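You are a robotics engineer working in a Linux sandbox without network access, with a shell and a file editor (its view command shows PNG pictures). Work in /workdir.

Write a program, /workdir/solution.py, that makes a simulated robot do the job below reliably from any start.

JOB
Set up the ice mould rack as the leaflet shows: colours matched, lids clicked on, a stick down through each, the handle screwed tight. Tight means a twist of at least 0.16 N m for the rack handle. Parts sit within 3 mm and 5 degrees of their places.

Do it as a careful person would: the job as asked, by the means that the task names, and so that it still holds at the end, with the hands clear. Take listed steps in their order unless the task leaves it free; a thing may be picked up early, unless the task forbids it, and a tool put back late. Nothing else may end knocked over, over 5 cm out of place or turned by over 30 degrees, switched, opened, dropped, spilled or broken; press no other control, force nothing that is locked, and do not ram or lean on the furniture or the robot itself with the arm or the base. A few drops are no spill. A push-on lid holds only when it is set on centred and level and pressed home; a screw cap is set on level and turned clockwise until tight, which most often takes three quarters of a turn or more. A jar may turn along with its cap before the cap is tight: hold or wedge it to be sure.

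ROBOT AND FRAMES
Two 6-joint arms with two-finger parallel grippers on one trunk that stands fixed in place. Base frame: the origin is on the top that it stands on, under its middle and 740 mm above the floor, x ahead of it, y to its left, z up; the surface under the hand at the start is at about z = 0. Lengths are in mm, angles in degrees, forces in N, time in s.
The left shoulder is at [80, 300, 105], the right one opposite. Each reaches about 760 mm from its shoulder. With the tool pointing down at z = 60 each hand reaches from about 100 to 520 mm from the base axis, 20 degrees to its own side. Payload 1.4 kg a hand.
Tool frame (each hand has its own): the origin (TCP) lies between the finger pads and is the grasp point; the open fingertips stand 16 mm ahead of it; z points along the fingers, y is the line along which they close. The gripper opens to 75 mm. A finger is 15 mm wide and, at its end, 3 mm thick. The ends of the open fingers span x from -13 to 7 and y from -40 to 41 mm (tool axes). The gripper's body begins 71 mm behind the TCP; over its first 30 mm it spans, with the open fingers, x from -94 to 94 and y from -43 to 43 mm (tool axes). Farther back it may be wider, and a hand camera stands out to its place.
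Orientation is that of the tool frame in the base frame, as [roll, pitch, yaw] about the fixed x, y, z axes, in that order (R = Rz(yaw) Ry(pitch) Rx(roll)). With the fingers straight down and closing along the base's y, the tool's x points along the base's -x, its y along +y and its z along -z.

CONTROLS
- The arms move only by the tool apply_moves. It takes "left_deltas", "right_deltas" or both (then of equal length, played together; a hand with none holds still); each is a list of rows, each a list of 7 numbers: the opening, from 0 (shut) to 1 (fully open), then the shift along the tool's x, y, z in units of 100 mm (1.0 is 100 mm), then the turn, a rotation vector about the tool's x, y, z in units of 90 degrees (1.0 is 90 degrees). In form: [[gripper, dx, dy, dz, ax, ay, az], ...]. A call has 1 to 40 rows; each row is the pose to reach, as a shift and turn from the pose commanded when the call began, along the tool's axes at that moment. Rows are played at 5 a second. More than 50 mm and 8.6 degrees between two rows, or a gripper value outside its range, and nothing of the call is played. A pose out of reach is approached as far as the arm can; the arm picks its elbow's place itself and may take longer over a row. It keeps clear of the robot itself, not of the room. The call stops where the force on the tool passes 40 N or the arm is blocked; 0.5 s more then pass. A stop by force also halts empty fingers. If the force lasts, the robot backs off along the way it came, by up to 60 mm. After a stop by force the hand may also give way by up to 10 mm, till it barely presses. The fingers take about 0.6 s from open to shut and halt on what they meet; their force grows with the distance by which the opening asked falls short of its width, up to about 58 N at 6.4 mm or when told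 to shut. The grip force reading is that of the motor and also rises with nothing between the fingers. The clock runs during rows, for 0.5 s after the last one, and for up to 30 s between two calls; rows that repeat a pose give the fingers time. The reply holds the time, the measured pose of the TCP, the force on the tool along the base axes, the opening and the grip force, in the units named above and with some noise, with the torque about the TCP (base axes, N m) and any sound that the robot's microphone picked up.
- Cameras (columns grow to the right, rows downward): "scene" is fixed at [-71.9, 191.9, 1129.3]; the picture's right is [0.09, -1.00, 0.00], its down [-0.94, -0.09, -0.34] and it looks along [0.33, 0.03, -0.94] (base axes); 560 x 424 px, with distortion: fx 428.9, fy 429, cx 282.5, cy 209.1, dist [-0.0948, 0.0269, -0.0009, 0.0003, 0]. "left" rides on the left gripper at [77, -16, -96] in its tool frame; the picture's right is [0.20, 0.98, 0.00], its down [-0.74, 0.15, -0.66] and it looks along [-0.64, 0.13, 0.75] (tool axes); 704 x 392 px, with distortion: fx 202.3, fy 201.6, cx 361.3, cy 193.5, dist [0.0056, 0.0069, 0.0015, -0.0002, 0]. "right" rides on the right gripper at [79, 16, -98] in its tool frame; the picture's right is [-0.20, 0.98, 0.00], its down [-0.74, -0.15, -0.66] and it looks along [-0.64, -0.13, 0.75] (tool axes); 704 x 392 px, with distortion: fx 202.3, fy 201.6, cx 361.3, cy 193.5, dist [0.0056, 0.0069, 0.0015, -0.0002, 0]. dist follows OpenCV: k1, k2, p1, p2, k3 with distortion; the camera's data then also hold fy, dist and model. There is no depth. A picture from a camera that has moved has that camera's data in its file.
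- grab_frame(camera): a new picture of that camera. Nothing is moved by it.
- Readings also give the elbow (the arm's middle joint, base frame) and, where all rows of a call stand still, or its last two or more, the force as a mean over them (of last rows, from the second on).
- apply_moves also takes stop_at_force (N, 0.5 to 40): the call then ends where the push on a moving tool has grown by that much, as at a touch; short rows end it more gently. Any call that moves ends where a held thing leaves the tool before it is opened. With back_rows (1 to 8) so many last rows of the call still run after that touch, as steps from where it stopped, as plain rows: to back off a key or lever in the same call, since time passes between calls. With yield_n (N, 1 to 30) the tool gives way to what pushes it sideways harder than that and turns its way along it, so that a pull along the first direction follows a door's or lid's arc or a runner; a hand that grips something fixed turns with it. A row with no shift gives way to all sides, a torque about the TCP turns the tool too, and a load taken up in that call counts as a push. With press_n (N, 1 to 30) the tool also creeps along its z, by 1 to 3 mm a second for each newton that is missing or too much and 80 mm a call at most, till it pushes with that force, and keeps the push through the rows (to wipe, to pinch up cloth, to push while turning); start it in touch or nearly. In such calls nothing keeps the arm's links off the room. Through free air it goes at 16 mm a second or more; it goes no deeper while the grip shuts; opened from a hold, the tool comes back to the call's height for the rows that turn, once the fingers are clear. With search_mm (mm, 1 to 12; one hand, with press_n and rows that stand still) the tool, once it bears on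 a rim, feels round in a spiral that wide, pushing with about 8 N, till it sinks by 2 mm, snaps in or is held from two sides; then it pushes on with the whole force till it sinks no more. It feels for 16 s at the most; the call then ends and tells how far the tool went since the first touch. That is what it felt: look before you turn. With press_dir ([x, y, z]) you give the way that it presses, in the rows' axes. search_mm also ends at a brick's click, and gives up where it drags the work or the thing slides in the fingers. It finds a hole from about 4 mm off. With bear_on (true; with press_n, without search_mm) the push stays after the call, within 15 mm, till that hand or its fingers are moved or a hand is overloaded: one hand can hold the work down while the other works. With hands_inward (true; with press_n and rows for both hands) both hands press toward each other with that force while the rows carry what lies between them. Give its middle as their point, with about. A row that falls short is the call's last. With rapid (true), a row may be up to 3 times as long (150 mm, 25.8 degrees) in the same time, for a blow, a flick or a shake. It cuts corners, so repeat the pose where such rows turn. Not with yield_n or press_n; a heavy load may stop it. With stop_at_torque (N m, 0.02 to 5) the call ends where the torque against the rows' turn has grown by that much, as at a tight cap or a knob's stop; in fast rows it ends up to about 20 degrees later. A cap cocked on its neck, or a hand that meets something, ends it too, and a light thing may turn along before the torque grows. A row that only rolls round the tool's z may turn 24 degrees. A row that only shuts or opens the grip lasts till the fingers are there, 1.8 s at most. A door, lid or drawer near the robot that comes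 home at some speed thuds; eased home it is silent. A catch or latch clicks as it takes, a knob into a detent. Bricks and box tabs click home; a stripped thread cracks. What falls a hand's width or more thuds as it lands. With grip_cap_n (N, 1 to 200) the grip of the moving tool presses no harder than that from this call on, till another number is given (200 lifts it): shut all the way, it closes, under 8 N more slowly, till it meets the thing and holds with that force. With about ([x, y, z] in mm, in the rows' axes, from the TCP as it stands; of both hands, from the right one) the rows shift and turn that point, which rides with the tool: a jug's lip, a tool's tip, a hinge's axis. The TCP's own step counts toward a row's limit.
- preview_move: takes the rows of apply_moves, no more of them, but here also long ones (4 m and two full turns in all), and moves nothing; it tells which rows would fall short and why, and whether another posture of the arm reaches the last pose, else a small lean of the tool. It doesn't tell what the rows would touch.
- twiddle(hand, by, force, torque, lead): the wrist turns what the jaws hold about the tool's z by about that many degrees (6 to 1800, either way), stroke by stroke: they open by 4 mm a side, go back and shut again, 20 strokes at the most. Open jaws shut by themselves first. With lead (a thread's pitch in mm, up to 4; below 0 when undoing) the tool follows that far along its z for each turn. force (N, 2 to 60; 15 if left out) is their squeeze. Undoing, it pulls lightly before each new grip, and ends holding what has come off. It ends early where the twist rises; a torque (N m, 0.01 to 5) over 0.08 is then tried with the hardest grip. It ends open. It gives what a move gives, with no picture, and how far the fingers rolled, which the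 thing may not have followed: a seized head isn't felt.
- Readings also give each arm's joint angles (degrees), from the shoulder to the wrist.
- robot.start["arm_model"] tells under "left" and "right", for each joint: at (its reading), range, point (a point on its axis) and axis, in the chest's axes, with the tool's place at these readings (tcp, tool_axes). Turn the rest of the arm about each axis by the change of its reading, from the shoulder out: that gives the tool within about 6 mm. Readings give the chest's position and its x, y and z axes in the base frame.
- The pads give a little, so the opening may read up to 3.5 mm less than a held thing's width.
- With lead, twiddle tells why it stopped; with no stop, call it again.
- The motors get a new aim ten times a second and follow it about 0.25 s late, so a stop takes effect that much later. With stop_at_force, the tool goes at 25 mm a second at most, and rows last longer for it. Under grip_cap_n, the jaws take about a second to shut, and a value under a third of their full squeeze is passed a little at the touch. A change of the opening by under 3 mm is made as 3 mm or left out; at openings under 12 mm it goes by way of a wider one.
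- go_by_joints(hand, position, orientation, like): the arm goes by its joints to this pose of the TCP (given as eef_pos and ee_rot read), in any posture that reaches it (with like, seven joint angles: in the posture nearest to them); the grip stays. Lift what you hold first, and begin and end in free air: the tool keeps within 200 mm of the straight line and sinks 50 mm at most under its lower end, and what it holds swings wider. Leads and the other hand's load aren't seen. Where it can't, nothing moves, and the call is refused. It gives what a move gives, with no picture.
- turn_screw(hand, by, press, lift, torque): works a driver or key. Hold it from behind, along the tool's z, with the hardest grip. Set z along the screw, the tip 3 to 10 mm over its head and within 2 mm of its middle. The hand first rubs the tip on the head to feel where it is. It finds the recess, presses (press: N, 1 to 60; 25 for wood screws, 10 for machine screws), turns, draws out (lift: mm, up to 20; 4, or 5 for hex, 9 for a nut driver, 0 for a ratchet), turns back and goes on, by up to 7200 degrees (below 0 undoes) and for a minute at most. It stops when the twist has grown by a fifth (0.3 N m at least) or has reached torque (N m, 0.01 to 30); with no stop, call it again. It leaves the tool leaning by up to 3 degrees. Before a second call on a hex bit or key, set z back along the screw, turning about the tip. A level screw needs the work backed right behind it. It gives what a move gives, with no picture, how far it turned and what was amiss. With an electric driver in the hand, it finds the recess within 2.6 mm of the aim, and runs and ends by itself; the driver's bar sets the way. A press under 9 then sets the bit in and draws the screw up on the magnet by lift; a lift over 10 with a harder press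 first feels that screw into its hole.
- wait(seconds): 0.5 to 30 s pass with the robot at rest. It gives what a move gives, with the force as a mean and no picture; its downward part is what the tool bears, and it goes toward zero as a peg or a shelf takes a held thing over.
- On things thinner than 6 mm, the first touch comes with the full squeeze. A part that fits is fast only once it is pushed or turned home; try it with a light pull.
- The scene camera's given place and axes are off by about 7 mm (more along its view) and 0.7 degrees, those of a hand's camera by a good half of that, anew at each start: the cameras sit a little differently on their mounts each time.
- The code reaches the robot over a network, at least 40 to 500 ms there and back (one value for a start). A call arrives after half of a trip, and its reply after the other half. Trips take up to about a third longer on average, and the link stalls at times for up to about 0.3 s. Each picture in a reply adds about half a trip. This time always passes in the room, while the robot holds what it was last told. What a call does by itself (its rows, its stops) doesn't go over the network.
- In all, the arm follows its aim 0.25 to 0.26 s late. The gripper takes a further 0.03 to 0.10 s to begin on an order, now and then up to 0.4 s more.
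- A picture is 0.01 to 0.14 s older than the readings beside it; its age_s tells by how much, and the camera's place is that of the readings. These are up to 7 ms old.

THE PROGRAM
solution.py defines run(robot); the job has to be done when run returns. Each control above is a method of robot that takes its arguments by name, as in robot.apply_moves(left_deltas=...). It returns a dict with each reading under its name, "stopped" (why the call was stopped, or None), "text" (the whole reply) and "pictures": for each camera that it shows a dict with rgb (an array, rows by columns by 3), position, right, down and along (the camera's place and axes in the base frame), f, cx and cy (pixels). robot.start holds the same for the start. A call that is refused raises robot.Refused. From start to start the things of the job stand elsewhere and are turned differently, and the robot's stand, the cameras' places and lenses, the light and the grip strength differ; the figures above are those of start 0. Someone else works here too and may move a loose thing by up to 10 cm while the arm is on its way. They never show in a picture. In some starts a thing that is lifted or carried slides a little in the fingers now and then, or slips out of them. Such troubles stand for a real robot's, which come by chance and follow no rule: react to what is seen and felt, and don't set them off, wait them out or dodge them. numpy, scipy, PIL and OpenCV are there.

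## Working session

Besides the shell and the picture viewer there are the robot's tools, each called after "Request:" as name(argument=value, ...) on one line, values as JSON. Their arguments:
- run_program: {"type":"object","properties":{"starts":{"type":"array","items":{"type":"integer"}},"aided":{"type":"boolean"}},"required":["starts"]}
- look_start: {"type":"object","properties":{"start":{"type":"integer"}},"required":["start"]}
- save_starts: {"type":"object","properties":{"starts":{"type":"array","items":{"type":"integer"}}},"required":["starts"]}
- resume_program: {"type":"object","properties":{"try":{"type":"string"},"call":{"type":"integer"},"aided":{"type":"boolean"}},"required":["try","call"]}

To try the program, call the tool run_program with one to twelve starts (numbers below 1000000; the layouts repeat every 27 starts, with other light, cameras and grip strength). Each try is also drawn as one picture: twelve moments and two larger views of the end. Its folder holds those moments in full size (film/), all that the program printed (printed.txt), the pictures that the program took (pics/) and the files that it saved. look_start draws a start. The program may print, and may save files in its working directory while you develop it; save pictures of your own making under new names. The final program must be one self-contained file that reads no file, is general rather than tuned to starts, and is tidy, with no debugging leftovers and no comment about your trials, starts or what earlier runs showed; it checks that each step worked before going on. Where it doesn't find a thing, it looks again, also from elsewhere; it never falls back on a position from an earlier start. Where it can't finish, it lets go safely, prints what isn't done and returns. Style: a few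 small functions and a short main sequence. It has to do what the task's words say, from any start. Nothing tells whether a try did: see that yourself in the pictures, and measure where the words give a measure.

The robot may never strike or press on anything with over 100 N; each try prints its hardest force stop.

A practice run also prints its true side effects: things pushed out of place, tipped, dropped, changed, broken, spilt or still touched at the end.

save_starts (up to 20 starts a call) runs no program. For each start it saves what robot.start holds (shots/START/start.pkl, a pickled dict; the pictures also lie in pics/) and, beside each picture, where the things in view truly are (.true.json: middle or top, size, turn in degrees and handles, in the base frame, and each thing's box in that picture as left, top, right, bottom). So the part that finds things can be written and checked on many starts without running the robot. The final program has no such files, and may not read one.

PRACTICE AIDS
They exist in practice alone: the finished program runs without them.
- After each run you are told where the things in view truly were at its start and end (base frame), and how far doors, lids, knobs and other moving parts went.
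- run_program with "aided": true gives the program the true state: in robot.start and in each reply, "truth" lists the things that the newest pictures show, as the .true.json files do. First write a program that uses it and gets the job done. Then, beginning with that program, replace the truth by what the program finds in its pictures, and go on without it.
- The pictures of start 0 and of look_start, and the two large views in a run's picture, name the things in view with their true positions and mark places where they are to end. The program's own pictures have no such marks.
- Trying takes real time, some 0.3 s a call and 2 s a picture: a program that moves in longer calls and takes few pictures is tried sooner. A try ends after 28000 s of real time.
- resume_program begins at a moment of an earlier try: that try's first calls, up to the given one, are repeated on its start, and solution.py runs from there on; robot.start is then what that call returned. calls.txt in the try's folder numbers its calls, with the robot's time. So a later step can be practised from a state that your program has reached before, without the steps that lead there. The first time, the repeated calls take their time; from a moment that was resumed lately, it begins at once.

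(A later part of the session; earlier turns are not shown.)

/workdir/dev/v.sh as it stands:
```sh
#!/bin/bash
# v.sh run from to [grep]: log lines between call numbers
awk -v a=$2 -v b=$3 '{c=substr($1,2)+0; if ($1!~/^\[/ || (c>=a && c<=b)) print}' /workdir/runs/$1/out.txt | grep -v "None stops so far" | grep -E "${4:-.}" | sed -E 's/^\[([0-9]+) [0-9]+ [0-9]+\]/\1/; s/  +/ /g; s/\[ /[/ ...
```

```bash
cd /workdir/dev; cat src/k_scene.py src/l_survey.py src/m_ways.py
```

```text
# ---------------------------------------------------------------- the scene

JOB = {Mould: 6, Lid: 6, Stick: 6, Handle: 1}
SURE = 0.55
TIGHT = 0.42  # the twist as read, in N m, that leaves the handle well over its 0.16 N m in spite of the joints' friction
UNSEEN = [(shift(0, 0, 0), (900, 1200, 0, 0, 0, 126)), (shift(600, 0, 0), (110, 1200, 0, 0, 0, 400))]


class Scene:
    """What is known of the arms and of the things on the table."""

    def __init__(self, robot):
        self.arms = [Arm(robot, "left"), Arm(robot, "right")]
        self.workers = []  # the arms whose errors are known
        self.fixed, self.things = MAST + UNSEEN, []
        self.table = self.rack = self.holder = None
        self.doubted = []  # the places of the parts that have been looked for again
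        self.sweeps = self.drags = 0  # how often all the table has been looked over again, and the rack has been drawn aside
        self.daring = 0  # how much less room than usual a grasp may have

    def other(self, arm):
        return self.arms[arm is self.arms[0]]

    def nearest_arm(self, point):
        return min(self.workers, key=lambda arm: np.linalg.norm(point - arm.base))

    def loose(self, kinds=tuple(JOB)):
        return [thing for thing in self.things if isinstance(thing, kinds) and thing.hole is None]

    def seated(self, kind=Thing):
        return {thing.hole: thing for thing in self.things if isinstance(thing, kind) and thing.hole is not None}

    def due(self):
        """The kind of part that the leaflet asks for next, or None."""
        return next((kind for kind, count in JOB.items() if len(self.seated(kind)) < count), None)

    def free_holes(self, part):
        return [hole for hole in part.holes() if hole not in self.seated(type(part))]

    def solids(self, *without):
        return self.fixed + [solid for thing in self.things if thing not in without for solid in thing.solids()]

    def obstacles(self, arm, *without):
        """What this arm has to keep clear of while the other one rests."""
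        return Obstacles(self.solids(arm.held, *without) + self.other(arm).solids(), self.table)

    def park(self, arm):
        if abs(arm.q - arm.rest).max() > 3:
            arm.travel(arm.tool_at(arm.rest), self.obstacles(arm))

    def go(self, arm, T):
        self.park(self.other(arm))
        arm.travel(T, self.obstacles(arm))

    def look_at(self, arm, point, R, distance=85, part=None):
        if part is not None:
            part.others = Obstacles(self.solids(part))
        for T in viewpoints(arm, point, R, self.obstacles(arm), distance, part)[:9:2]:
            with suppress(NoWay):
                self.go(arm, T)
                return arm.look()
        raise NoWay("there is no place to look from")

    def views_from(self, arm, tools):
        """Pictures from those of these tool poses that can be reached."""
        views = []
        for T in tools:
            with suppress(Trouble):
                self.go(arm, T)
                views.append(arm.look())
        return views

    def look_round(self, arm, point):
        """Pictures of a point's surroundings from high above, with the hand turned three ways."""
        if not arm.held:
            arm.shut(10)
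        views = []
        for roll in (-80, 0, 80):
            with suppress(Trouble):
                views.append(self.look_at(arm, np.r_[point[:2], 40], leaning(heading(point - arm.base), 12, roll), 150))
        return views

    def contents(self, thing):
        """The parts that stand in the rack or in the holder."""
        if thing is self.holder:
            standing = [stick for stick in self.loose(Stick) if abs(apply(inv(thing.place), stick.middle) - (0, 0, stick.centre))[1:].max() < 6]
            return [stick for stick in standing if all(stick is not arm.held for arm in self.arms)]
        return [part for part in self.things if part.hole is not None and thing is self.rack]

    def move(self, thing, place):
        for part in self.contents(thing):
            part.place = place @ inv(thing.place) @ part.place
        thing.place = place

    def examine(self, thing, views, *options):
        """Fits a thing, with what stands in it, to these pictures, and tells how well it matches them."""
        riders, fitted = [part for part in self.contents(thing) if isinstance(part, thing.shown_by)], copy(thing)
        for one in (thing, *riders):
            one.others = Obstacles(self.solids(one))
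        fitted.others, fitted.riders = thing.others, [(part, inv(thing.place) @ part.place) for part in riders]
        fitted.refit(views, *options)
        self.move(thing, fitted.place)
        return fitted.likeness(views) or 0

    def update_parts(self, views, colours, near=None):
        """Replaces the loose parts of these colours by those that the pictures show, near one point or everywhere."""
        def within(point):
            return near is None or np.linalg.norm((point - near)[:2]) < 150
        former = [thing for thing in self.loose() if thing.colour in colours and within(thing.middle)]
        self.things = [thing for thing in self.things if thing not in former]
        racked = Obstacles(self.rack.solids())
        found = find_parts(views, colours, self.solids(), lambda spot: within(spot) and racked.distance(spot, 9) > 0)
        for part in former:
            for other in found:
                if type(other) is type(part) and np.linalg.norm(part.middle - other.middle) < 15:
                    other.looks, other.failures = part.looks, part.failures
            missed = part.score > SURE and all(np.linalg.norm(part.middle - other.middle) > 38 for other in found)
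            if missed and (near is None or np.linalg.norm(part.middle - near) > 38):
                part.score, part.checked = SURE, False
                found.append(part)
        self.things += found
        self.table.forget(Obstacles(MAST + [solid for thing in self.things if thing.score > SURE for solid in thing.solids()]))

    def update_holder(self, views):
        """Finds the holder with the sticks that are left in it, where it was or elsewhere."""
        slots = [apply(inv(self.holder.place), stick.middle)[0] for stick in self.contents(self.holder)]
        fits = []
        for bonus, place in ((0.1, self.holder.place), (0, search_holder(views, slots))):
            self.move(self.holder, place)
            fits.append((bonus + self.examine(self.holder, nearest_views(views, self.holder.middle, 3)), self.holder.place))
        log('holder', *[f'{score:.2f} {place[:2, 3]} {heading(place[:3, 0]):.0f}' for score, place in fits])
        self.move(self.holder, max(fits, key=lambda fit: fit[0])[1])


# ---------------------------------------------------------------- the first look round

def sweep(scene, arm, offset=0.0):
    """Pictures of all the table that this arm reaches."""
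    arm.shut(10)
    azimuths = offset + (np.linspace(-75, 100, 6) if arm.hand == "left" else np.linspace(-40, 60, 4))
    return scene.views_from(arm, [arm.over(a, 230, 172, 5) for a in azimuths] + [arm.over(a, 300, 176, 9, 100) for a in azimuths[::-1]])


def poses_facing(arm, point, obstacles, count, seed):
    """Tool poses, as unlike as can be, from which the hand's camera sees a point well."""
    dice, n = np.random.default_rng(seed), 4000
    R = leaning(heading(point - arm.base) + dice.uniform(-25, 25, n), dice.uniform(0, 40, n), dice.uniform(-105, 105, n), dice.uniform(-25, 25, n))
    distance = dice.uniform(190, 460, n)
    seen_at = arm.mount()[:3, 3] + distance[:, None] * unit(np.c_[dice.uniform(-0.4, -0.15, n), dice.uniform(-0.3, 0.3, n), np.ones(n)])
    tools = pose(R, point - (R @ seen_at[..., None])[..., 0])
    q = arm.joints_for(tools)
    good = np.flatnonzero(slack(q) > 4)[:700]
    good = good[arm.room(q[good], obstacles, arm.width) > 15]
    good = good[distance[good] < distance[good].min(initial=999) + 90]
    spread, chosen = q[good] / (15, 25, 25, 15, 15, 40), [0]
    for _ in range(min(count, len(good))):
        chosen.append(np.linalg.norm(spread[:, None] - spread[chosen], axis=-1).min(1).argmax())
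    return [tools[n] for n in sorted(good[chosen[1:]], key=lambda n: q[n, 5])]


def fit_arm(arm, sightings, rack, rack_spread):
    """The arm's errors and the rack's pose for which all sightings show one level rack, and each one's miss in mm."""
    corners = box((-70, -100, Rack.centre), (70, 100, Rack.centre))[::2]
    seen = [apply(inv(view.camera) @ place, corners) for view, place in sightings]
    q = np.array([view.q for view, _ in sightings])

    def residuals(x):
        cameras = arm.tool_at(q, x[:-3]) @ arm.mount(x[:-3])
        return (apply(inv(cameras) @ rack @ level_pose(*x[-3:]), corners) - seen).ravel()
    spread, x = np.r_[arm.SPREAD, rack_spread], np.r_[arm.errors, 0, 0, 0]
    for scale in (20, 4, 1):
        x = solve(residuals, spread, scale, x)
    return x[:-3], rack @ level_pose(*x[-3:]), np.linalg.norm(residuals(x).reshape(len(q), -1, 3), axis=-1).mean(1)


def adjust(arm, views, rack, known):
    """Sets the arm's errors from pictures of the empty rack, which is about here, and may be at a known pose. Gives its pose, or None."""
    for slop in (9, 2):
        sightings = [(view, place) for view in views if (place := sight_rack(view, rack, slop)) is not None]
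        if len(sightings) < 5:
            return None
        errors, rack, off = fit_arm(arm, sightings, rack, [40, 40, 8])
        if np.sort(off)[-2] > 4:
            return None
        if known is not None and abs(gap(rack, known) / (14, 14, 1, 1, 1, 3)).max() < 1:
            errors, rack, _ = fit_arm(arm, sightings, known, [0.01] * 3)
        arm.errors = errors
        for view in views:
            view.place()
    return rack if sightings[-1][0] in views[-2:] else None


def calibrate(scene, arm, views, known):
    """Finds the arm's errors from pictures of the empty rack, which are added to the views. Gives the rack's pose, or None."""
    for attempt in range(4):
        rack = max((search_rack(view, [0] * 6) for view in views[-8 if attempt else 0:]), key=lambda found: found[0])[1]
        rack = known if known is not None and not attempt else rack
        fresh = scene.views_from(arm, poses_facing(arm, apply(rack, Rack.centre * Z), scene.obstacles(arm), 8, attempt))
        views += fresh
        if (rack := adjust(arm, fresh, rack, known)) is not None:
            return rack
    return None


def survey(scene):
    """Calibrates the arms on the rack, and finds the things and the free room on the table."""
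    for arm in scene.arms:
        arm.straight(shift(arm.tool[:3, 3] + (-10, 0, 45)) @ pose(leaning(arm.q[0], 12)))
    views, rack = [], None
    for arm in scene.arms:
        own = sweep(scene, arm)
        if (found := calibrate(scene, arm, own, rack)) is not None:
            views, rack = views + own, found
            scene.workers.append(arm)
    if rack is None:
        raise Trouble("the rack was not found")
    for view in views:
        view.place()
    scene.rack, scene.holder, scene.table = Rack(rack), Holder(search_holder(views, Holder.slots), PALE), Table(views)
    scene.fixed = MAST + [scene.table.leaflet(views, rack)]
    scene.things = [scene.rack, scene.holder] + [Stick(scene.holder.place @ shift(slot * X), PALE) for slot in Holder.slots]
    scene.update_parts(views, (PURPLE, ORANGE, GREEN, STEEL))


# ---------------------------------------------------------------- what to take next, and where to put it

STOP = 5.0  # the cost of setting a part down on its way


def pull(scene, part):
    """The shift that draws a lying handle out from under the rack's top plate; none for other parts."""
    if not isinstance(part, Handle) or part.tilt < 45:
        return np.zeros(3)
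    shifts = np.outer(range(0, 120, 5), unit(part.place[:3, 2] * (1, 1, 0)))
    room = Obstacles(scene.rack.solids()).clearance(moved_balls(pose(p=shifts + 20 * Z) @ part.place, part.balls))
    return shifts[np.argmax(room > 4)] * (room[0] < -6)


def reach(scene, arm, part, place, rise, grasps=None):
    """For each grasp of a part at this place, its cost and its best tool pose."""
    moves = np.outer((0, 0.5, 1), rise * Z)
    if place is part.place and (out := pull(scene, part)).any():
        moves = np.r_[moves, moves + out]
    under = [mould for mould in scene.seated(Mould).values() if isinstance(part, Lid) and np.linalg.norm((mould.place - place)[:2, 3]) < 10]
    leeway = 1.5 if arm.held else scene.daring  # a part that is in the hand has to go somewhere
    return accesses(arm, grasps or part.grasps, place, moves, scene.obstacles(arm, part, *under), part.failures, leeway)


def grasp_costs(scene, part, places):
    """The costs of each grasp by each arm for a part at each of these places."""
    return np.array([[reach(scene, arm, part, place, part.rises[0])[0] for arm in scene.workers] for place in places])


def homes(scene, part, holes):
    return [scene.rack.seat_for(part, hole, part.release) for hole in holes]


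def home_costs(scene, part, holes):
    return np.array([[reach(scene, arm, part, place, part.rises[1], part.home_grasps)[0] for arm in scene.workers] for place in homes(scene, part, holes)])


def free_spots(scene, part, radius):
    spots = scene.table.spots(Obstacles(scene.solids(part) + [solid for arm in scene.arms for solid in arm.solids()[3:5]]), radius)
    return [spot for spot in spots if 190 < np.linalg.norm((spot - scene.nearest_arm(spot).base)[:2]) < 480]


def stops(scene, part):
    """Places on the table where a part can be set down for another grip, and the cost of getting it home from each."""
    places = [place for spot in free_spots(scene, part, 42)[:16] for place in part.rests(spot, heading(spot - scene.nearest_arm(spot).base))]
    around = Obstacles(scene.solids(part), scene.table)
    places = [place for place in places if around.apart(moved_balls(place, part.balls)) > 10
              and scene.table.flat(apply(place, np.outer(np.linspace(-10, part.height + 10, 9), Z)))]
    if not places:
        return [], np.zeros((0, len(scene.workers), len(part.grasps))), np.zeros(0)
    costs = grasp_costs(scene, part, places)
    home = onward = home_costs(scene, part, scene.free_holes(part)).min(0)
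    for _ in range(2):
        rest = STOP + (costs + onward).min((1, 2))
        onward = np.minimum(home, (costs + rest[:, None, None]).min(0))
    return places, costs, rest


def choose(scene, parts):
    """The part to take next, with the arm, the grasp and the hole for it. Holes that will be hard to get at later come first."""
    holes, kind = sorted({hole for part in parts for hole in scene.free_holes(part)}), type(parts[0])
    seats = [kind(scene.rack.seat_for(parts[0], hole, kind.seat)) for hole in holes]
    later = copy(scene)
    later.things = [thing for thing in scene.things if thing not in parts] + seats
    take, take_later = (np.array([grasp_costs(one, part, [part.place])[0] for part in parts]) for one in (scene, later))
    home, home_later = (np.array([home_costs(one, seat, [hole])[0] for seat, hole in zip(seats, holes)]) for one in (scene, later))
    loss = np.minimum(home_later, home + 6).clip(0, 99) - home.clip(0, 99)
    unfit = np.array([[0 if hole in part.holes() else np.inf for hole in holes] for part in parts])[..., None, None]
    ways = []
    for n, m in zip(*linear_sum_assignment(np.minimum((take_later[:, None] + home + loss / 2 + unfit).min((2, 3)), 30))):
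        total = take[n] + home[m] + unfit[n, m]
        arm, grasp = np.unravel_index(total.argmin(), total.shape)
        if np.isfinite(total.min()) and kind is scene.due():
            wait = take[n, arm, grasp] - take_later[n, arm, grasp] - loss[m, arm, grasp] - 0.2 * home[m, arm, grasp]
            ways.append((wait + 0.3 * take[n, arm, grasp] - 2 * parts[n].checked, n, arm, grasp, holes[m]))
    for n in np.argsort(take.min((1, 2))):
        if not ways:
            _, costs, rest = stops(scene, parts[n])
            total = take[n] + (costs + rest[:, None, None]).min(0, initial=np.inf)
            ways += [(0, n, *np.unravel_index(total.argmin(), total.shape), None)] * int(np.isfinite(total.min()))
    if not ways:
        return None
    _, n, arm, grasp, hole = min(ways)
    return parts[n], scene.workers[arm], parts[n].grasps[grasp], hole


def destination(scene, arm, wanted, home=True):
    """Where the held part is to go: a hole, the wanted one if it can, or None for the table; and the tool's pose there."""
    part = arm.held
    holes = scene.free_holes(part) if home and type(part) is scene.due() and part.goes_home(arm.grip, arm.width) else []
    grasp = [Grasp(inv(arm.grip), part.grasps[0].turns, arm.width, arm.width + 16, arm.squeeze)]
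    ways = [(*reach(scene, arm, part, place, part.rises[1], grasp), 3 * (hole != wanted), hole) for hole, place in zip(holes, homes(scene, part, holes))]
    if part.misses >= part.patience or not any(np.isfinite(way[0]) for way in ways):
        places, _, rest = stops(scene, part)
        ways += [(*reach(scene, arm, part, place, part.rises[0], grasp), min(more, 99) - 50, None) for place, more in zip(places, rest)]
    cost, tools, _, hole = min(ways, key=lambda way: way[0] + way[2], default=[np.inf] * 4)
    if not np.isfinite(cost):
        raise Trouble(f"the {part} cannot be put anywhere with this grip")
    return hole, tools[0]
```

```bash
cd /workdir/dev; cat src/d_arm.py src/e_plan.py; cat t108.py; cat x_dev.py
```

```text
# ---------------------------------------------------------------- moving

class Trouble(Exception):
    """A step has not worked."""


class NoWay(Trouble):
    """A move has not been begun."""


def steps(start, end, mm, degrees):
    """Joint angles from start (left out) to end, so close together that the tool moves by this much at most."""
    tools = forward(0, np.linspace(start, end, 9))
    shifts = np.linalg.norm(np.diff(tools[:, :3, 3], axis=0), axis=1)
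    turns = np.degrees(np.linalg.norm(np.diff(tools[:, :3, :3], axis=0), axis=(1, 2))) / 2 ** 0.5
    return np.linspace(start, end, 2 + int(8 * max(shifts.max() / mm, turns.max() / degrees)))[1:]


def along(points, mm, degrees):
    return np.vstack([steps(start, end, mm, degrees) for start, end in zip(points, points[1:])])


class Arm(ArmModel):
    """One arm with its hand. Poses are true ones; joint angles are those that are read."""

    PLAY = np.array([0.2, 0.48, 0.4, 0.28, 0.28, 0.25])  # how far friction keeps each joint behind its aim
    STIFFNESS = np.radians([80, 80, 80, 10, 10, 10]) * 1000  # N mm for each degree that a joint is off its aim

    def __init__(self, robot, hand):
        self.robot, self.hand, self.side = robot, hand, 1 if hand == "left" else -1
        start = self.read_pose(robot.start)
        super().__init__((60, 300 * self.side, 105), start, inv(start) @ camera_pose(robot.start["pictures"][hand]))
        self.heard, self.slipped = "", False
        self.read(robot.start)
        self.rest = self.joints_for(self.over(50 if hand == "left" else -25, 290, 230, 23))
        self.aim, self.trust, self.opening = self.q.copy(), np.ones(6), 75.0
        self.wood, self.casts = np.ones(1), []  # how warm the table has looked to its camera, and how the greys have
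        self.held = self.grip = None  # the part in the fingers, and its pose in the tool's axes
        self.squeeze = 10

    def read_pose(self, reply):
        roll, pitch, yaw = reply[self.hand + "_ee_rot"]
        return pose(spin(Z, yaw) @ spin(Y, pitch) @ spin(X, roll), reply[self.hand + "_eef_pos"])

    def read(self, reply):
        self.reply, self.q = reply, inverse(self.base, self.read_pose(reply))
        self.width, self.force = reply[self.hand + "_grip_width"], np.array(reply[self.hand + "_wrist_force"])
        self.heard += "".join(line for line in reply["text"].splitlines() if "heard" in line)
        self.slipped |= "left the tool" in reply["text"]

    @property
    def tool(self):
        return self.tool_at(self.q)

    @property
    def carried(self):
        return None if self.held is None else moved_balls(self.grip, self.held.balls)

    def look(self):
        if self.held:
            self.held.place = self.tool @ self.grip
        return View(self.robot.grab_frame(camera=self.hand)["pictures"][self.hand], self)

    def send(self, aims, **options):
        """Plays rows that take the joints' aims through these angles."""
        for some in np.split(aims, range(40, len(aims), 40)):
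            rows = [[self.opening / 75, *gap(forward(0, self.aim), T) / np.repeat([100, 90], 3)] for T in forward(0, some)]
            try:
                self.read(self.robot.apply_moves(**{self.hand + "_deltas": np.array(rows).tolist()}, **options))
            except self.robot.Refused as refusal:
                raise NoWay(refusal) from None
            self.aim = some[-1].copy()
            if self.reply["stopped"] or "short by" in self.reply["text"]:
                self.aim, self.trust = self.q.copy(), np.zeros(6)
                raise Trouble(self.reply["stopped"] or "the arm fell short")

    def follow(self, path, free=True):
        """Takes the joints through these angles, with their aims leading by the play."""
        lead, aims = np.clip(self.aim - self.q, -self.PLAY, self.PLAY), [self.aim]
        for last, q in zip([self.q, *path], path):
            lead = np.clip(lead + 8 * (q - last), -self.PLAY, self.PLAY)
            aims.append(q + lead)
        before = self.q
        self.send(along(aims, 40, 7.5))
        if free:
            settled = (abs(self.q - before) > 2) & (abs(lead) == self.PLAY)
            self.aim -= settled * (1 - 0.8 * self.trust) * (self.aim - self.q - lead)
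            self.trust[settled] = 1

    def straight(self, T, free=True, mm=12):
        """Takes the tool along a straight line to T."""
        step = gap(self.tool, T)
        count = 1 + int(max(np.linalg.norm(step[:3]) / mm, np.linalg.norm(step[3:]) / 6))
        path = self.joints_for(np.array([nudged(self.tool, step * part) for part in np.linspace(0, 1, count + 1)[1:]]))
        if slack(path).min() < -1:
            raise NoWay("the way is out of reach")
        self.follow(path, free)

    def settle(self, T, point=(0, 0, 0), within=1.0):
        """Corrects the joints till this point of the tool is where T has it."""
        goal = self.joints_for(T)
        for attempt in range(6):
            if np.linalg.norm(apply(self.tool, point) - apply(T, point)) < within * (1 + attempt / 8) and abs(goal - self.q).max() < 0.6:
                break
            beyond = np.where(abs(goal - self.q) > 0.1, goal + 0.8 * self.PLAY * np.sign(goal - self.q), self.q)
            self.send(along([self.aim, beyond, beyond, goal], 40, 7.5))
            self.aim += np.clip(0.5 * (self.q - goal), -0.2, 0.2)

    def haul(self, T, newtons=30):
        """Takes the tool to T against a resistance, by leading the aims with what the joints lag, up to this force."""
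        for _ in range(25):
            way = (T - self.tool)[:3, 3]
            if np.linalg.norm(way) < 3 or np.linalg.norm(self.force) > newtons:
                break
            goal = self.joints_for(shift(min(8 / np.linalg.norm(way) - 1, 0) * way) @ T)
            self.send(along([self.aim, self.aim + 0.8 * (goal - self.q)], 12, 3))
            log('   hauled', gap(self.tool, T), self.force)

    def loaded(self, q, point, newtons, twist=0.0):
        """The aims with which this point of the tool bears down so hard at q, and twists clockwise with so many N m."""
        tools = self.tool_at(q + 0.01 * np.eye(7, 6))
        lifts = apply(tools, [point])[:, 0, 2]
        turns = np.radians([rotvec(T[:3, :3] @ tools[6, :3, :3].T)[2] for T in tools[:6]])
        return q - (newtons * (lifts[:6] - lifts[6]) + 1000 * twist * turns) / np.radians(0.01) / self.STIFFNESS

    def push(self, point, newtons, twist=0.0):
        self.send(along([self.aim, self.loaded(self.q, point, newtons, twist)], 25, 5))

    def open(self, width):
        self.opening = float(width)
        self.send(self.aim[None])

    def shut(self, newtons):
        self.opening, self.squeeze = 0.0, newtons
        for _ in range(2):
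            with suppress(Trouble):
                return self.send(np.tile(self.aim, (3, 1)), grip_cap_n=newtons)

    def balls(self, q, opening, carried=None):
        """The hand, the forearm and what is carried, as rows of balls for each set of joint angles."""
        joints, tool = self.links_at(q)
        finger = FINGER + (0, opening / 2, 0, 0)
        hand = [CAMERA * (1, -self.side, 1, 1), BODY, finger, finger * (1, -1, 1, 1)] + ([] if carried is None else [carried])
        links = np.stack([joints[n] + (joints[n + 1] - joints[n]) * part for n, part in ((2, 0.5), (2, 0), (1, 0.75), (1, 0.5), (1, 0.25), (1, 0))], -2)
        return np.concatenate([moved_balls(tool, np.vstack(hand)), np.insert(links, 3, 45, -1)], -2)

    def own_room(self, q, opening, carried=None):
        """How far the hand and what it carries keep from where the robot stops it short of the mast, the arm's own base and its upper arm."""
        joints, tool = chain(self.base * Z, q)
        finger = GUARD[:3] + (0, opening / 2, 0, 0)
        hand = [finger, finger * (1, -1, 1, 1), GUARD[3:] * (1, self.side, 1, 1)] + ([] if carried is None else [carried + (0, 0, 0, 22)])
        balls = moved_balls(tool, np.vstack(hand))
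        centres, (shoulder, elbow) = balls[..., :3], joints[:2, ..., None, :]
        part = np.clip(((centres - shoulder) * (elbow - shoulder)).sum(-1, keepdims=True) / UPPER ** 2, 0, 1)
        upper = np.linalg.norm(centres - shoulder - part * (elbow - shoulder), axis=-1) - 30 + 33 * part[..., 0]
        foot, post, mast = (np.linalg.norm(centres - np.clip(centres, middle - corner, middle + corner), axis=-1)
                            for middle, corner in np.array([(0 * Z, (21, 86, 54)), (0 * Z, 51 * Z), (self.base * (-1, -1, 0), 30 * Z)]))
        return (np.min([upper, foot, post - 25, mast - 50], 0) - balls[..., 3]).min(-1)

    def room(self, q, obstacles, opening, carried=None):
        return np.minimum(obstacles.clearance(self.balls(q, opening, carried)), self.own_room(q, opening, carried) - 5)

    def solids(self):
        """The arm at rest, as the other one has to mind it."""
        joints, tool = self.links_at(self.rest)
        links = [link_solid(start, end, 48) for start, end in zip(joints, joints[1:])]
        base = [(shift(*self.base[:2], 0), solid) for solid in ((0, 0, 52, 52, 0, 70), (0, 0, 46, 46, 70, 150))]
        return links + base + [(tool, (85, 35, 25, 25, -200, -55)), (tool, (30, 40, 25, 5, -55, 18))]

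    def over(self, azimuth, radius, z, tilt=0.0, roll=0.0, side=0.0):
        """A tool pose, told from the arm's own base."""
        return pose(leaning(azimuth, tilt, roll, side), (*self.base[:2], z) + spin(Z, azimuth) @ (radius * X))

    def waypoints(self, ends):
        """Postures that lift the hand from both ends of a way, and high ones between them."""
        lifted = [shift(T[:3, 3] + rise * Z - back * T[:3, 2]) @ pose(spin(spin(Z, q[0]) @ Y, -lean) @ T[:3, :3]) for q, T in zip(ends, self.tool_at(ends))
                  for rise, back in ((25, 0), (0, 35), (55, 0), (20, 60), (90, 0), (130, 0)) for lean in (0, 12, 24)]
        high = [np.r_[q[0], self.joints_for(self.over(0, radius, 235, tilt))[1:5], q[5]]
                for q in np.linspace(*ends, 4) for radius, tilt in ((210, 18), (290, 24), (420, 42))]
        return np.vstack([self.joints_for(np.array(lifted)), high])

    def route(self, goal, obstacles, wary):
        """Joint angles to pass on a way to the goal, or None. Where wary, the way keeps well clear of the obstacles; else more ways are tried."""
        carried, opening = self.carried, max(self.width, self.opening)
        ends = np.array([self.q, goal])
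        rooms, places = self.room(ends, obstacles, opening, carried), forward(0, ends)[:, :3, 3]

        def clear(q):
            away = np.linalg.norm(forward(0, q)[:, None, :3, 3] - places, axis=-1)
            needed = (np.minimum(rooms, 6) - 1.5 + (0.08 if wary else 0.04) * away).min(1)
            return self.room(q, obstacles, opening, carried) >= np.minimum(needed, 14 if wary else 8)
        nodes = self.waypoints(ends)
        if not wary:
            nodes = np.r_[nodes, nodes + DICE.normal(0, 8, nodes.shape), nodes + DICE.normal(0, 20, nodes.shape)]
        nodes = np.r_[ends, nodes[(slack(nodes) > 1.5) & clear(nodes)]]
        lengths = np.linalg.norm((nodes[:, None] - nodes) * (1, 1, 1, 0.7, 0.7, 0.4), axis=-1) + 3
        proven = np.zeros(lengths.shape, bool)
        for _ in range(700):
            ahead, path = dijkstra(lengths, indices=1, return_predecessors=True)[1], [0]
            while path[-1] > 1 or len(path) == 1:
                path.append(ahead[path[-1]])
            if path[-1] != 1:
                return None
            for a, b in zip(path, path[1:]):
                q = steps(nodes[a], nodes[b], 14, 6)
                proven[a, b] = proven[a, b] or all(clear(q[n::3]).all() for n in range(min(3, len(q))))
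                if not proven[a, b]:
                    lengths[a, b] = lengths[b, a] = np.inf
                    break
            else:
                return list(nodes[path[1:]])
        return None

    def travel(self, T, obstacles):
        """Takes the tool to T through free air."""
        goal = self.joints_for(T)
        points = slack(goal) > 0 and (self.route(goal, obstacles, True) or self.route(goal, obstacles, False))
        if not points:
            raise NoWay("there is no clear way")
        path = np.vstack([np.r_[steps(start, end, 30, 6.5), [end]] for start, end in zip([self.q, *points], points)])
        self.follow(path)
        if abs(self.q - goal).max() > 1.5:
            self.send(np.tile(self.aim, (3, 1)))
        if abs(gap(self.tool, T) / np.repeat([20, 5], 3)).max() > 1:
            raise Trouble("the arm did not get there")


# ---------------------------------------------------------------- choosing grips

class Grasp:
    """A way to hold a part: the tool's pose in the part's axes, which may be turned about the part's upright."""

    def __init__(self, tool, turns, width, opening, squeeze, cost=0.0):
        self.turns, self.width, self.opening, self.squeeze, self.cost = turns, width, opening, squeeze, cost
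        self.tools = pose(spin(Z, np.array(turns))) @ tool


def pinch(height, depth, lean, turn=0):
    """A tool pose that has this point of a part's upright so deep between the fingers, which lean about their closing line."""
    return pose(spin(Z, turn) @ spin(Y, lean) @ DOWN, height * Z) @ up(-depth)


def lean_of(grip):
    return np.degrees(np.arctan2(grip[0, 2], -grip[2, 2]))


ANY_WAY, EITHER_WAY = np.arange(0, 360, 11.25), (0, 180)
NO_GRASP = Grasp(np.eye(4), [0], 0, 0, 0, np.inf)


def accesses(arm, grasps, place, moves, obstacles, failures=(), leeway=0):
    """For each grasp of a part at this place: the cost of its best tool pose that can also make these shifts, and that pose."""
    which = np.concatenate([[n] * len(grasp.tools) for n, grasp in enumerate(grasps)])
    tools = place @ np.concatenate([grasp.tools for grasp in grasps])
    q = arm.joints_for(pose(p=moves)[:, None] @ tools)
    spare, room = slack(q).min(0) + min(leeway, 1.5), np.full(len(tools), -1.0)
    for opening in {grasp.opening for grasp in grasps}:
        some = (spare > 2) & np.array([grasps[n].opening == opening for n in which])
        if some.any():
            room[some] = arm.room(q[:, some], obstacles, opening).min(0) + leeway
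    q = q[0]
    cost = 4 * ramp(room, 12, 1.5) ** 2 + 2 * ramp(spare, 8, 2) + ramp(q[:, 2], 60, 30) + abs(q[:, 4:]).sum(1) / 200
    cost[room < 1.5] = np.inf
    unlike = np.linalg.norm((tools[:, None] - np.reshape(failures, (-1, 4, 4)))[..., :3, :] * (1, 1, 1, 0.02), axis=(2, 3))
    cost += np.where((unlike < 0.3).sum(1) < 2, 2 * (unlike < 0.6).sum(1), np.inf)
    best = [np.flatnonzero(which == n)[cost[which == n].argmin()] for n in range(len(grasps))]
    return cost[best] + [grasp.cost / 2 for grasp in grasps], tools[best]


def viewpoints(arm, point, R, obstacles, distance, part=None):
    """Free tool poses, the best first, that are turned about like R and have a point well in the camera's view, and a part there unhidden."""
    azimuth = heading(point - arm.base)
    roll = np.clip(wrap(heading(R[:, 1]) - azimuth - 90), -105, 105)
    turns = np.array([spin(spin(Z, azimuth) @ Y, -lean) @ R for lean in (0, 10, 20)]
                     + [leaning(azimuth, tilt, one) for one in (roll, roll / 2, 0, 80, -80) for tilt in (0, 10, 20, 30, 40, 50)])
    tools = np.concatenate([pose(turns, point - turns @ (0.15 * ahead, 0, ahead)) for ahead in (distance, 0.75 * distance, 1.5 * distance)])
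    q = arm.joints_for(tools)
    room = arm.room(q, obstacles, max(arm.opening, arm.width), arm.carried)
    cost = 8 * ramp(room, 16, 0) + 3 * ramp(tools[:, 2, 3], 100, 60) + 8 * (slack(q) < 3) + np.add.outer(range(3), np.arange(len(turns)) / 20).ravel()
    tools, cost = tools[cost < 8], cost[cost < 8]
    if part is not None:
        corners = apply(part.place, part.pieces[0][::5])
        cost += [6 * part.others.hide(corners, eye).mean() for eye in (tools @ arm.mount())[:, :3, 3]]
    return tools[np.argsort(cost)]
from h import *
S=pickle.load(open('strips.pkl','rb')); B=np.arange(-45,50,0.5)
print(np.percentile([s['half'] for s in S if not s['wide']],[5,25,50,75,95]),np.percentile([s['half'] for s in S if s['wide']],[5,50,95]))
def old(strip,half): return stands_out(strip,np.median(strip[0,:20],0))
def make(cap,amin,base,un,n=20,lo=.8,hi=1.15):
    def f(strip,half):
        mid,flank=strip[0],strip[1:].mean(0); own=np.median(mid[:n],0)
        a=np.linspace(np.clip(amin+(half-1.2)*.25,0,1),1,3)[:,None,None,None]; sh=np.linspace(lo,hi,8)[:,None,None]
        owned=((mid-a*sh*own-(1-a)*flank)**2).sum(-1).min((0,1))
        plain=((mid-flank)**2).sum(-1); uneven=((strip[1]-strip[2])**2).sum(-1)
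        plain=1/(1/(plain+1)+1/cap)
        return (plain-owned)/(base+plain+owned+un*uneven)
    return f
def ends(f,far,margin=1):
    out={}
    for s in S:
        seen=np.isfinite(s['strip']).all((0,2))&(B<far); e=np.nan
        if seen[B<-8].any():
            b=B[seen]; total=f(s['strip'][:,seen],s['half']).cumsum()-0.004*b**2; e=b[total.argmax()]+.25
            if not total.max()>total[abs(b-e)>3].max(initial=-9)+margin: e=np.nan
        out.setdefault((s['wide'],s['key']),[]).append((e,-(s['base']+e*s['down'])[1],s['c']))
    return out
def rep(name,f,far=50):
    o=ends(f,far); t=name
    for w in (False,True):
        P=np.array([e for k,e in o.items() if k[0]==w and len(e)==2])
        t+=f" | both {np.isfinite(P[...,0]).all(1).sum()} none {np.isnan(P[...,0]).all(1).sum()} differ {(abs(P[:,0,1]-P[:,1,1])>2).sum()} far {(abs(P[...,0])>7).sum()}"
    print(t)
if __name__=='__main__':
  rep('old',old); rep('old20',old,20)
  for cap in (300,800,3000):
    for amin in (1,.7,.5):
        for base,un in ((100,0),(100,.1)): rep(f'{cap} {amin} {base} {un}',make(cap,amin,base,un))


# ---- development hooks
import pickle, time, os, traceback, io
OUT = open('out.txt', 'w')
np.set_printoptions(precision=1, suppress=True, linewidth=220)
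VIEWS = []; TRUTH = [None]
CALLS = [0]; T0 = time.time(); CLOCK = [0]
def log(*a): print(f'[{CALLS[0]} {CLOCK[0]:.0f} {time.process_time():.0f}]', *[f'{x:.2f}' if isinstance(x, (float, np.floating)) else x for x in a], file=OUT, flush=True)
class Spy:
    def __init__(s, robot): s.robot = robot; s.start = robot.start; s.Refused = robot.Refused
    def __getattr__(s, name):
        f = getattr(s.robot, name)
        def call(**kw):
            o = f(**kw); CALLS[0] += 1; CLOCK[0] = o.get('clock', CLOCK[0])
            if 'truth' in o: TRUTH[0] = o['truth']
            extra = [l for l in o['text'].split('\n') if l and not l.startswith(('left_', 'right_', 'clock', 'chest')) and 'joints allow' not in l and 'stops so far' not in l]
            if name != 'grab_frame' and (extra or o.get('stopped')): log('   >>', name, o.get('stopped'), ' | '.join(extra)[:400])
            return o
        return call
_look = Arm.look
def look(self):
    v = _look(self); v.call = CALLS[0]
    e = dict(hand=self.hand, call=CALLS[0], q=v.q, width=v.width, focal=v.focal, centre=v.centre, dist=v.dist, errors=self.errors.copy(),
             held=None if self.held is None else (type(self.held).__name__, self.held.colour, self.grip.copy()))
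    with open('views.pkl', 'ab') as f: pickle.dump(e, f)
    return v
Arm.look = look
CLASSES = dict(Arm=Arm, Scene=Scene, Table=Table, Mould=Mould, Lid=Lid, Stick=Stick, Handle=Handle, Rack=Rack, Holder=Holder, Obstacles=Obstacles)
class Saver(pickle.Pickler):
    def persistent_id(s, o):
        if isinstance(o, Spy): return 'robot'
        if isinstance(o, type) and o.__name__ in CLASSES: return o.__name__
def truths(point, within=30):
    T = TRUTH[0]
    if T is None: return ''
    T = T['things'] if isinstance(T, dict) else T
    return ' | '.join(f"{t['name'].split()[-1]} {t['centre']} y{t.get('yaw')} t{t.get('tilt')}" for t in T if 'centre' in t and np.hypot(*(np.array(t['centre'][:2]) - point[:2])) < within).replace('.0', '')
def checkpoint(scene):
    if scene.table is None: return
    for t in scene.things: t.others = None
    tb = scene.table; keep = tb.points, tb.field, [a.reply for a in scene.arms], [a.wood for a in scene.arms]; tb.points = tb.field = None
    for a in scene.arms: a.reply = None; a.wood = a.wood[-2000:]
    with open(f'cp{CALLS[0]}.pkl', 'wb') as f: Saver(f, 2).dump(scene)
    tb.points, tb.field = keep[:2]
    for a, r, w in zip(scene.arms, *keep[2:]): a.reply = r; a.wood = w
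def restore(robot, run, call):
    class Loader(pickle.Unpickler):
        def persistent_load(s, k): return robot if k == 'robot' else CLASSES[k]
    scene = Loader(open(f'/workdir/runs/{run}/cp{call}.pkl', 'rb')).load(); tb = scene.table
    tb.points = tb.CORNER + tb.CELL * grid(*map(range, (*tb.SIZE, tb.LEVELS))); tb.forget(Obstacles(MAST)); CALLS[0] = call
    [scene.__dict__.setdefault(k, 0) for k in ('sweeps', 'drags', 'daring')]
    for t in scene.things: t.__dict__.setdefault('looks', 0); t.__dict__.setdefault('misses', 0)
    for a in scene.arms: a.__dict__.setdefault('squeeze', 20); a.__dict__.setdefault('slipped', False); a.__dict__.setdefault('casts', [])
    recal = pickle.load(open('/workdir/dev/recal.pkl', 'rb'))
    if run in recal:
        for a in scene.arms: a.errors = recal[run][a.hand].copy()
    if robot:
        for a in scene.arms: a.read(robot.start)
    return scene
def brief(scene):
    for a in scene.workers: log(a.hand, a.errors)
    log('rack', scene.rack.place[:2, 3], heading(scene.rack.place[:3, 0]), 'holder', scene.holder.place[:2, 3], heading(scene.holder.place[:3, 0]))
    log(' | '.join(f'{p} {p.middle.round().astype(int)} t{p.tilt:.0f} {p.score:.2f}' for p in scene.loose((Mould, Lid, Handle))))
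def trouble_text():
    import sys
    e = sys.exc_info()[1]
    return str(e) if isinstance(e, Trouble) else 'CRASH ' + traceback.format_exc()
```

```bash
cd /workdir/dev; W=150 ./v.sh 037_start155 560 900 | grep -v "   fed" | head -90; cat h.py | head -80
```

```text
561 slid 0.00
566 PLACED stick 5 [-0.1 -0.9 0. -0.2 0. -0. ] 1.00 
566 choose stick [391. -40. 65.] 0.01 left 61 1
569 check stick [388.8 -33.6 65. ] 0.85 0.86
569 choose stick [388.8 -33.6 65. ] 0.85 left 61 1
571 hover stick [1.1 0.6 0. 0.1 -0.4 0.1] 0.88
578 shut 9.40 10 [0.4 0. 0.3 -0.2 -0. 0. ] [1. -0.5 -0.2]
581 rack [0.3 0.3 0. 0. 0. -0. ] 0.81
581 in hand [-0.4 -0.3 0. 0.3 -0.3 -0. ] 1.00
581 deliver stick 1 [11.4 -31.8 124.8 66.6 -4.1 9.4]
583 rack near [0.4 -0.4 0. -0. -0. -0.1] 0.80
583 in hand [-0.9 -0. -0.1 -0.1 -1.4 0. ] 1.00
583 slot [1.3 1.1 25.6] 0.66
583 truly [209.8 308.6 164.6] 
587 fed 100.50 [-0.7 0.8 101.6] [0.1 1.3 1. ]
588 fed 95.50 [0.1 -2. 95.8] [-0.4 0.8 0.3]
589 fed 90.50 [0.1 -0.5 92.2] [1. 0.5 2.1]
590 fed 85.50 [0.4 0.7 91.2] [-0.4 -1. 6.2]
590 landed 91.17 -0.17 [-0.4 -1. 6.2]
591 TROUBLE the stick did not go in
594 rack [-0.5 0.6 0. 0. -0. 0.2] 0.87
594 in hand [0.1 0.1 -0. -0.1 0.1 0. ] 1.00
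594 deliver stick 1 [11.4 -30.8 124.3 67.5 -4. 9.4]
596 rack near [0.1 -1.1 0. 0. -0. -0.2] 0.85
596 in hand [-0.2 -0.2 0. 0.1 -0.1 -0. ] 1.00
596 slot [1.4 0.5 25.7] 0.71
596 truly [209.8 342.1 164.8] 
598 fed 100.50 [-0.2 -0.4 101.8] [-0.5 0.9 -0.6]
599 fed 95.50 [-0.2 0.4 96.4] [0.7 -1.2 1. ]
600 fed 90.50 [-0.4 0.8 91.4] [1.4 2.2 1. ]
601 fed 85.50 [-0.2 0.7 87. ] [0.3 -0.7 2.2]
602 fed 80.50 [-0.1 0.4 81.9] [1.6 0.5 2.5]
603 fed 75.50 [-0.5 -0.2 76.2] [0.5 0.8 0.7]
604 fed 70.50 [-0.1 0.2 71.3] [0.5 0.2 2.1]
607 slid 0.00
612 PLACED stick 1 [0.5 0.1 -0. -0. 0.1 -0. ] 1.00 
612 choose handle [456.1 537.6 18.2] 88.67 left 3 None
614 check handle [457.7 538.4 13.9] 85.90 0.78
614 choose handle [455.5 537.7 16.4] 84.64 left 3 None
616 hover handle [0.4 -0.6 0.7 0.8 -0.1 -0.1] 0.82
619 shut 30.80 31 [-0.7 0.7 -1.3 0.1 -0.1 0. ] [0.1 0.2 0.7]
621 in hand [-0.4 0.5 0.3 -0.2 0. -0.3] 0.65
621 deliver handle None [47.5 9.9 114.7 39. -0.2 -2.3]
625 touch down handle [212.4 460.4 14.8] [-0.3 -0.6 2.7 0.1 -0.3 0.2] [-0.1 0.9 7.1]
628 choose handle [284.4 536.2 24. ] 85.00 left 1 6
630 check handle [278.3 536.1 24.9] 84.92 0.89
630 choose handle [278.5 536.4 24. ] 85.08 left 1 6
632 hover handle [-1.1 -0.1 -0.4 -0.3 0.5 0. ] 0.79
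637 shut 30.40 31 [0.3 -0.2 -1.6 0.1 -0.2 0. ] [-1.5 -0.4 1.1]
638 swing -69.77 [150. 720. -0.] 69.77 [78.8 -3.8 140.2 -27.4 0.1 -3.5] 23.47
642 touch down handle [150. 720. -0.] [7.2 -1.6 -1.6 0.2 1.2 -0. ] [0.3 -0.2 3. ]
644 stands [149.3 725.4 5.2] [-0.5 -1.1 4.6]
645 swung [-1.1 -1.4 -0.9] [-0.6 -1.4 7.2] 30.40
646 swung [0.1 -0.9 -1.9] [-0.9 -0.9 6.6] 30.40
647 swung [-0.3 -0.3 -2.7] [-0.6 -1.2 5.8] 30.40
648 swung [-0. -1. -3.6] [-0.3 -1. 5. ] 30.40
649 swung [0.2 0.4 -4.6] [-0.9 -1.7 5.7] 30.40
650 swung [0.2 1. -4.9] [-0.2 -1.6 4.4] 30.80
651 swung [1. 2.1 -5.5] [-0.6 -1.9 4. ] 30.80
652 swung [0.6 3. -6.2] [-0.9 -1. 4.5] 30.80
653 swung [0.9 4.2 -6.8] [0.4 -1.9 5. ] 30.80
656 found -20.00 [-0.6 0. 4.7]
656 fitted -20.69 [-0.7 0.3 4.8] [36.4 0.6 103.1]
658 rack [1.1 0.5 0. -0. -0. -0.1] 0.80
658 in hand [-0. 0.6 -0.2 -0.5 0.1 0.1] 0.70
658 deliver handle 6 [-12.6 -21.3 112.1 67.1 -0.8 -2.7]
660 rack near [-0.7 0.8 0. -0. 0. 0.3] 0.82
660 in hand [-0.1 -0.4 0.2 0.1 -0.2 0. ] 0.70
660 truly [276.6 249.8 179.7] 
666 fed 55.00 [-2.2 -1.3 55.7] [1.2 0. 1.3]
667 fed 50.00 [2.3 1.6 50.7] [0.7 -0.3 1.3]
668 fed 45.00 [4.8 0.4 48.8] [1.9 0.7 2.2]
669 fed 40.00 [6.9 0.4 47.3] [1.3 2.4 6.7]
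669 landed 47.26 -0.76 [1.3 2.4 6.7]
672 rack near [-0.3 -1.2 0. -0. 0. -0.3] 0.77
672 in hand [-0.3 -0.1 -0.3 -0.5 0.5 0.1] 0.64
672 truly [276. 249.9 180. ] 
676 fed 69.00 [0.7 -1. 70.4] [2. 0.3 1.5]
677 fed 64.00 [-1.3 2. 64.6] [2.2 -0.5 1.3]
678 fed 59.00 [-2.1 -0.6 59.3] [1.8 0.7 0.2]
679 fed 54.00 [-2.4 -0.7 54.4] [1.7 0.5 1.3]
680 fed 49.00 [-2.4 -0.8 49.5] [1.8 -0.2 0.9]
680 on stud 49.54 
681 TROUBLE the handle did not go in
684 rack [0.3 0.8 0. -0. -0. 0.1] 0.72
684 in hand [0. 0.2 -0.4 -0.5 0.3 0.1] 0.73
684 deliver handle 6 [-11.7 -22.1 112.7 66.8 -1.9 -2.3]
686 rack near [0.2 0.1 0. -0. 0. -0.1] 0.76
686 in hand [0. -0.3 -0. 0.7 0.1 -0.3] 0.59
686 truly [274.3 249.7 180.1] 
"""offline harness"""
import pickle,sys,glob,json,time,os
for f in sorted(glob.glob('/workdir/dev/src/[a-w]_*.py')): exec(compile(open(f).read(),f,'exec'))
np.set_printoptions(precision=2,suppress=True,linewidth=200)
def read_pose(o,h):
    r,p,y=o[h+'_ee_rot']; return pose(spin(Z,y)@spin(Y,p)@spin(X,r),o[h+'_eef_pos'])
def load(run):
    d=pickle.load(open(f'/workdir/runs/{run}/log.pkl','rb')); st=d['start']; arms={}
    for h in ('left','right'):
        a=ArmModel([60,300 if h=='left' else -300,105],read_pose(st,h),inv(read_pose(st,h))@camera_pose(st['pictures'][h])); a.hand=h; a.casts=[]; a.wood=np.ones(1); arms[h]=a
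    views=[]
    for e in d['log']:
        a=arms[e['cam']]; a.q=inverse(a.base,e['T']); a.width=e['grip']; v=View(e['pic'],a); v.tag=e['tag']; v.e=e; views.append(v)
    return st,arms,views
def show(ims,out='/workdir/dev/a.png',cols=2,sc=1,flip=False):
    ims=[cv2.resize(np.ascontiguousarray(i[::-1,::-1] if flip else i),None,fx=sc,fy=sc,interpolation=cv2.INTER_CUBIC if sc>1 else cv2.INTER_AREA) for i in ims]
    H=max(i.shape[0] for i in ims);W=max(i.shape[1] for i in ims); o=np.zeros((-(-len(ims)//cols)*H,cols*W,3),np.uint8)
    for k,i in enumerate(ims): o[k//cols*H:k//cols*H+i.shape[0],k%cols*W:k%cols*W+i.shape[1]]=i
    cv2.imwrite(out,o[...,::-1])
def big(v,sc): return cv2.resize(v.pixels[...,:3].copy(),None,fx=sc,fy=sc,interpolation=cv2.INTER_CUBIC)
def dots(im,uv,c=(255,255,0),sc=1,r=0):
    for p in np.reshape(uv,(-1,2)):
        if np.isfinite(p).all() and abs(p).max()<5000: cv2.circle(im,tuple(np.int32(np.round((p+.5)*sc-.5)).tolist()),r,c,-1)
RUNS7=[f'007_start{s}' for s in (1,2,3,6,8,11,14,15,16,17,21,24)]
def truth(s):
    out={}
    for f in glob.glob(f'/workdir/shots/{s}/pics/*.true.json'):
        for t in json.load(open(f))['things']: out[(t['name'],tuple(t['centre']))]=t
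    return list(out.values())
def loaded(run):
    st,arms,V=load(run); E,rack=pickle.load(open(f'/workdir/runs/{run}/cal.pkl','rb'))
    for h,a in arms.items(): a.errors=E[h]
    for v in V: v.place()
    return st,arms,V,rack
def state(run):
    d=pickle.load(open(f'/workdir/runs/{run}/state.pkl','rb')); arms={}
    for h in ('left','right'):
        a=Arm.__new__(Arm); a.held=None; a.__dict__.update(d['arms'][h]); arms[h]=a
    files=[f for f in sorted(glob.glob(f'/workdir/runs/{run}/pics/*.png'),key=lambda f:int(os.path.basename(f).split('_')[0])) if 'scene' not in f and not os.path.basename(f).startswith('000')]
    files=files[len(files)-len(d['views']):]; V=[]
    for e,f in zip(d['views'],files):
        a=arms[e['hand']]; assert e['hand'] in f; q,w=a.q,a.width; a.q,a.width=e['q'],e['width']
        v=View(dict(rgb=cv2.imread(f)[...,::-1].copy(),f=e['focal'][0],fy=e['focal'][1],cx=e['centre'][0],cy=e['centre'][1],dist=e['dist']),a); v.e=e; v.call=e['call']; V.append(v); a.q,a.width=q,w
    return d,arms,V
def log(*a): pass
def truths(*a): return ''
import copy as _copy
def scene_at(run,call=None):
    cps=sorted(int(os.path.basename(f)[2:-4]) for f in glob.glob(f'/workdir/runs/{run}/cp*.pkl')); c=cps[-1] if call is None else max([cps[0]]+[k for k in cps if k<=call])
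    class Loader(pickle.Unpickler):
        def persistent_load(s,k): return None if k=='robot' else globals()[k]
    sc=Loader(open(f'/workdir/runs/{run}/cp{c}.pkl','rb')).load(); tb=sc.table
    tb.points=tb.CORNER+tb.CELL*grid(*map(range,(*tb.SIZE,tb.LEVELS))); tb.forget(Obstacles(MAST))
    [sc.__dict__.setdefault(k, 0) for k in ('sweeps', 'drags', 'daring')]
    for t in sc.things: t.__dict__.setdefault('looks', 0); t.__dict__.setdefault('misses', 0)
    for a in sc.arms: a.__dict__.setdefault('squeeze', 20); a.__dict__.setdefault('slipped', False); a.__dict__.setdefault('casts', [])
    if run in RECAL:
        for a in sc.arms: a.errors=RECAL[run][a.hand].copy()
    return sc
RECAL=pickle.load(open('/workdir/dev/recal.pkl','rb'))
def calls_of(run,pat):
    return [int(l[1:].split()[0]) for l in open(f'/workdir/runs/{run}/out.txt') if l.startswith('[') and pat in l]
def before(run,call):
    sc=scene_at(run,call-1); return sc,view_of(sc,[e for e in entries(run) if e['call']<=call][-1])
def entries(run):
    out=[]
    with open(f'/workdir/runs/{run}/views.pkl','rb') as f:
        while True:
            try: out.append(pickle.load(f))
            except EOFError: break
    files=[f for f in sorted(glob.glob(f'/workdir/runs/{run}/pics/*.png'),key=lambda f:int(os.path.basename(f).split('_')[0])) if 'scene' not in f and not os.path.basename(f).startswith('000')]
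    files=files[len(files)-len(out):]
    for e,f in zip(out,files): assert e['hand'] in f; e['file']=f
    return out
def view_of(sc,e):
    a=sc.arms[e['hand']=='right']; q,w=a.q,a.width; a.q,a.width=e['q'],e['width']
    v=View(dict(rgb=cv2.imread(e['file'])[...,::-1].copy(),f=e['focal'][0],fy=e['focal'][1],cx=e['centre'][0],cy=e['centre'][1],dist=e['dist']),a); v.e=e; v.call=e['call']; a.q,a.width=q,w
    if e['held']: v.part=globals()[e['held'][0]](v.tool@e['held'][2],e['held'][1]); v.grip=e['held'][2]
    else: v.part=None
    return v
```

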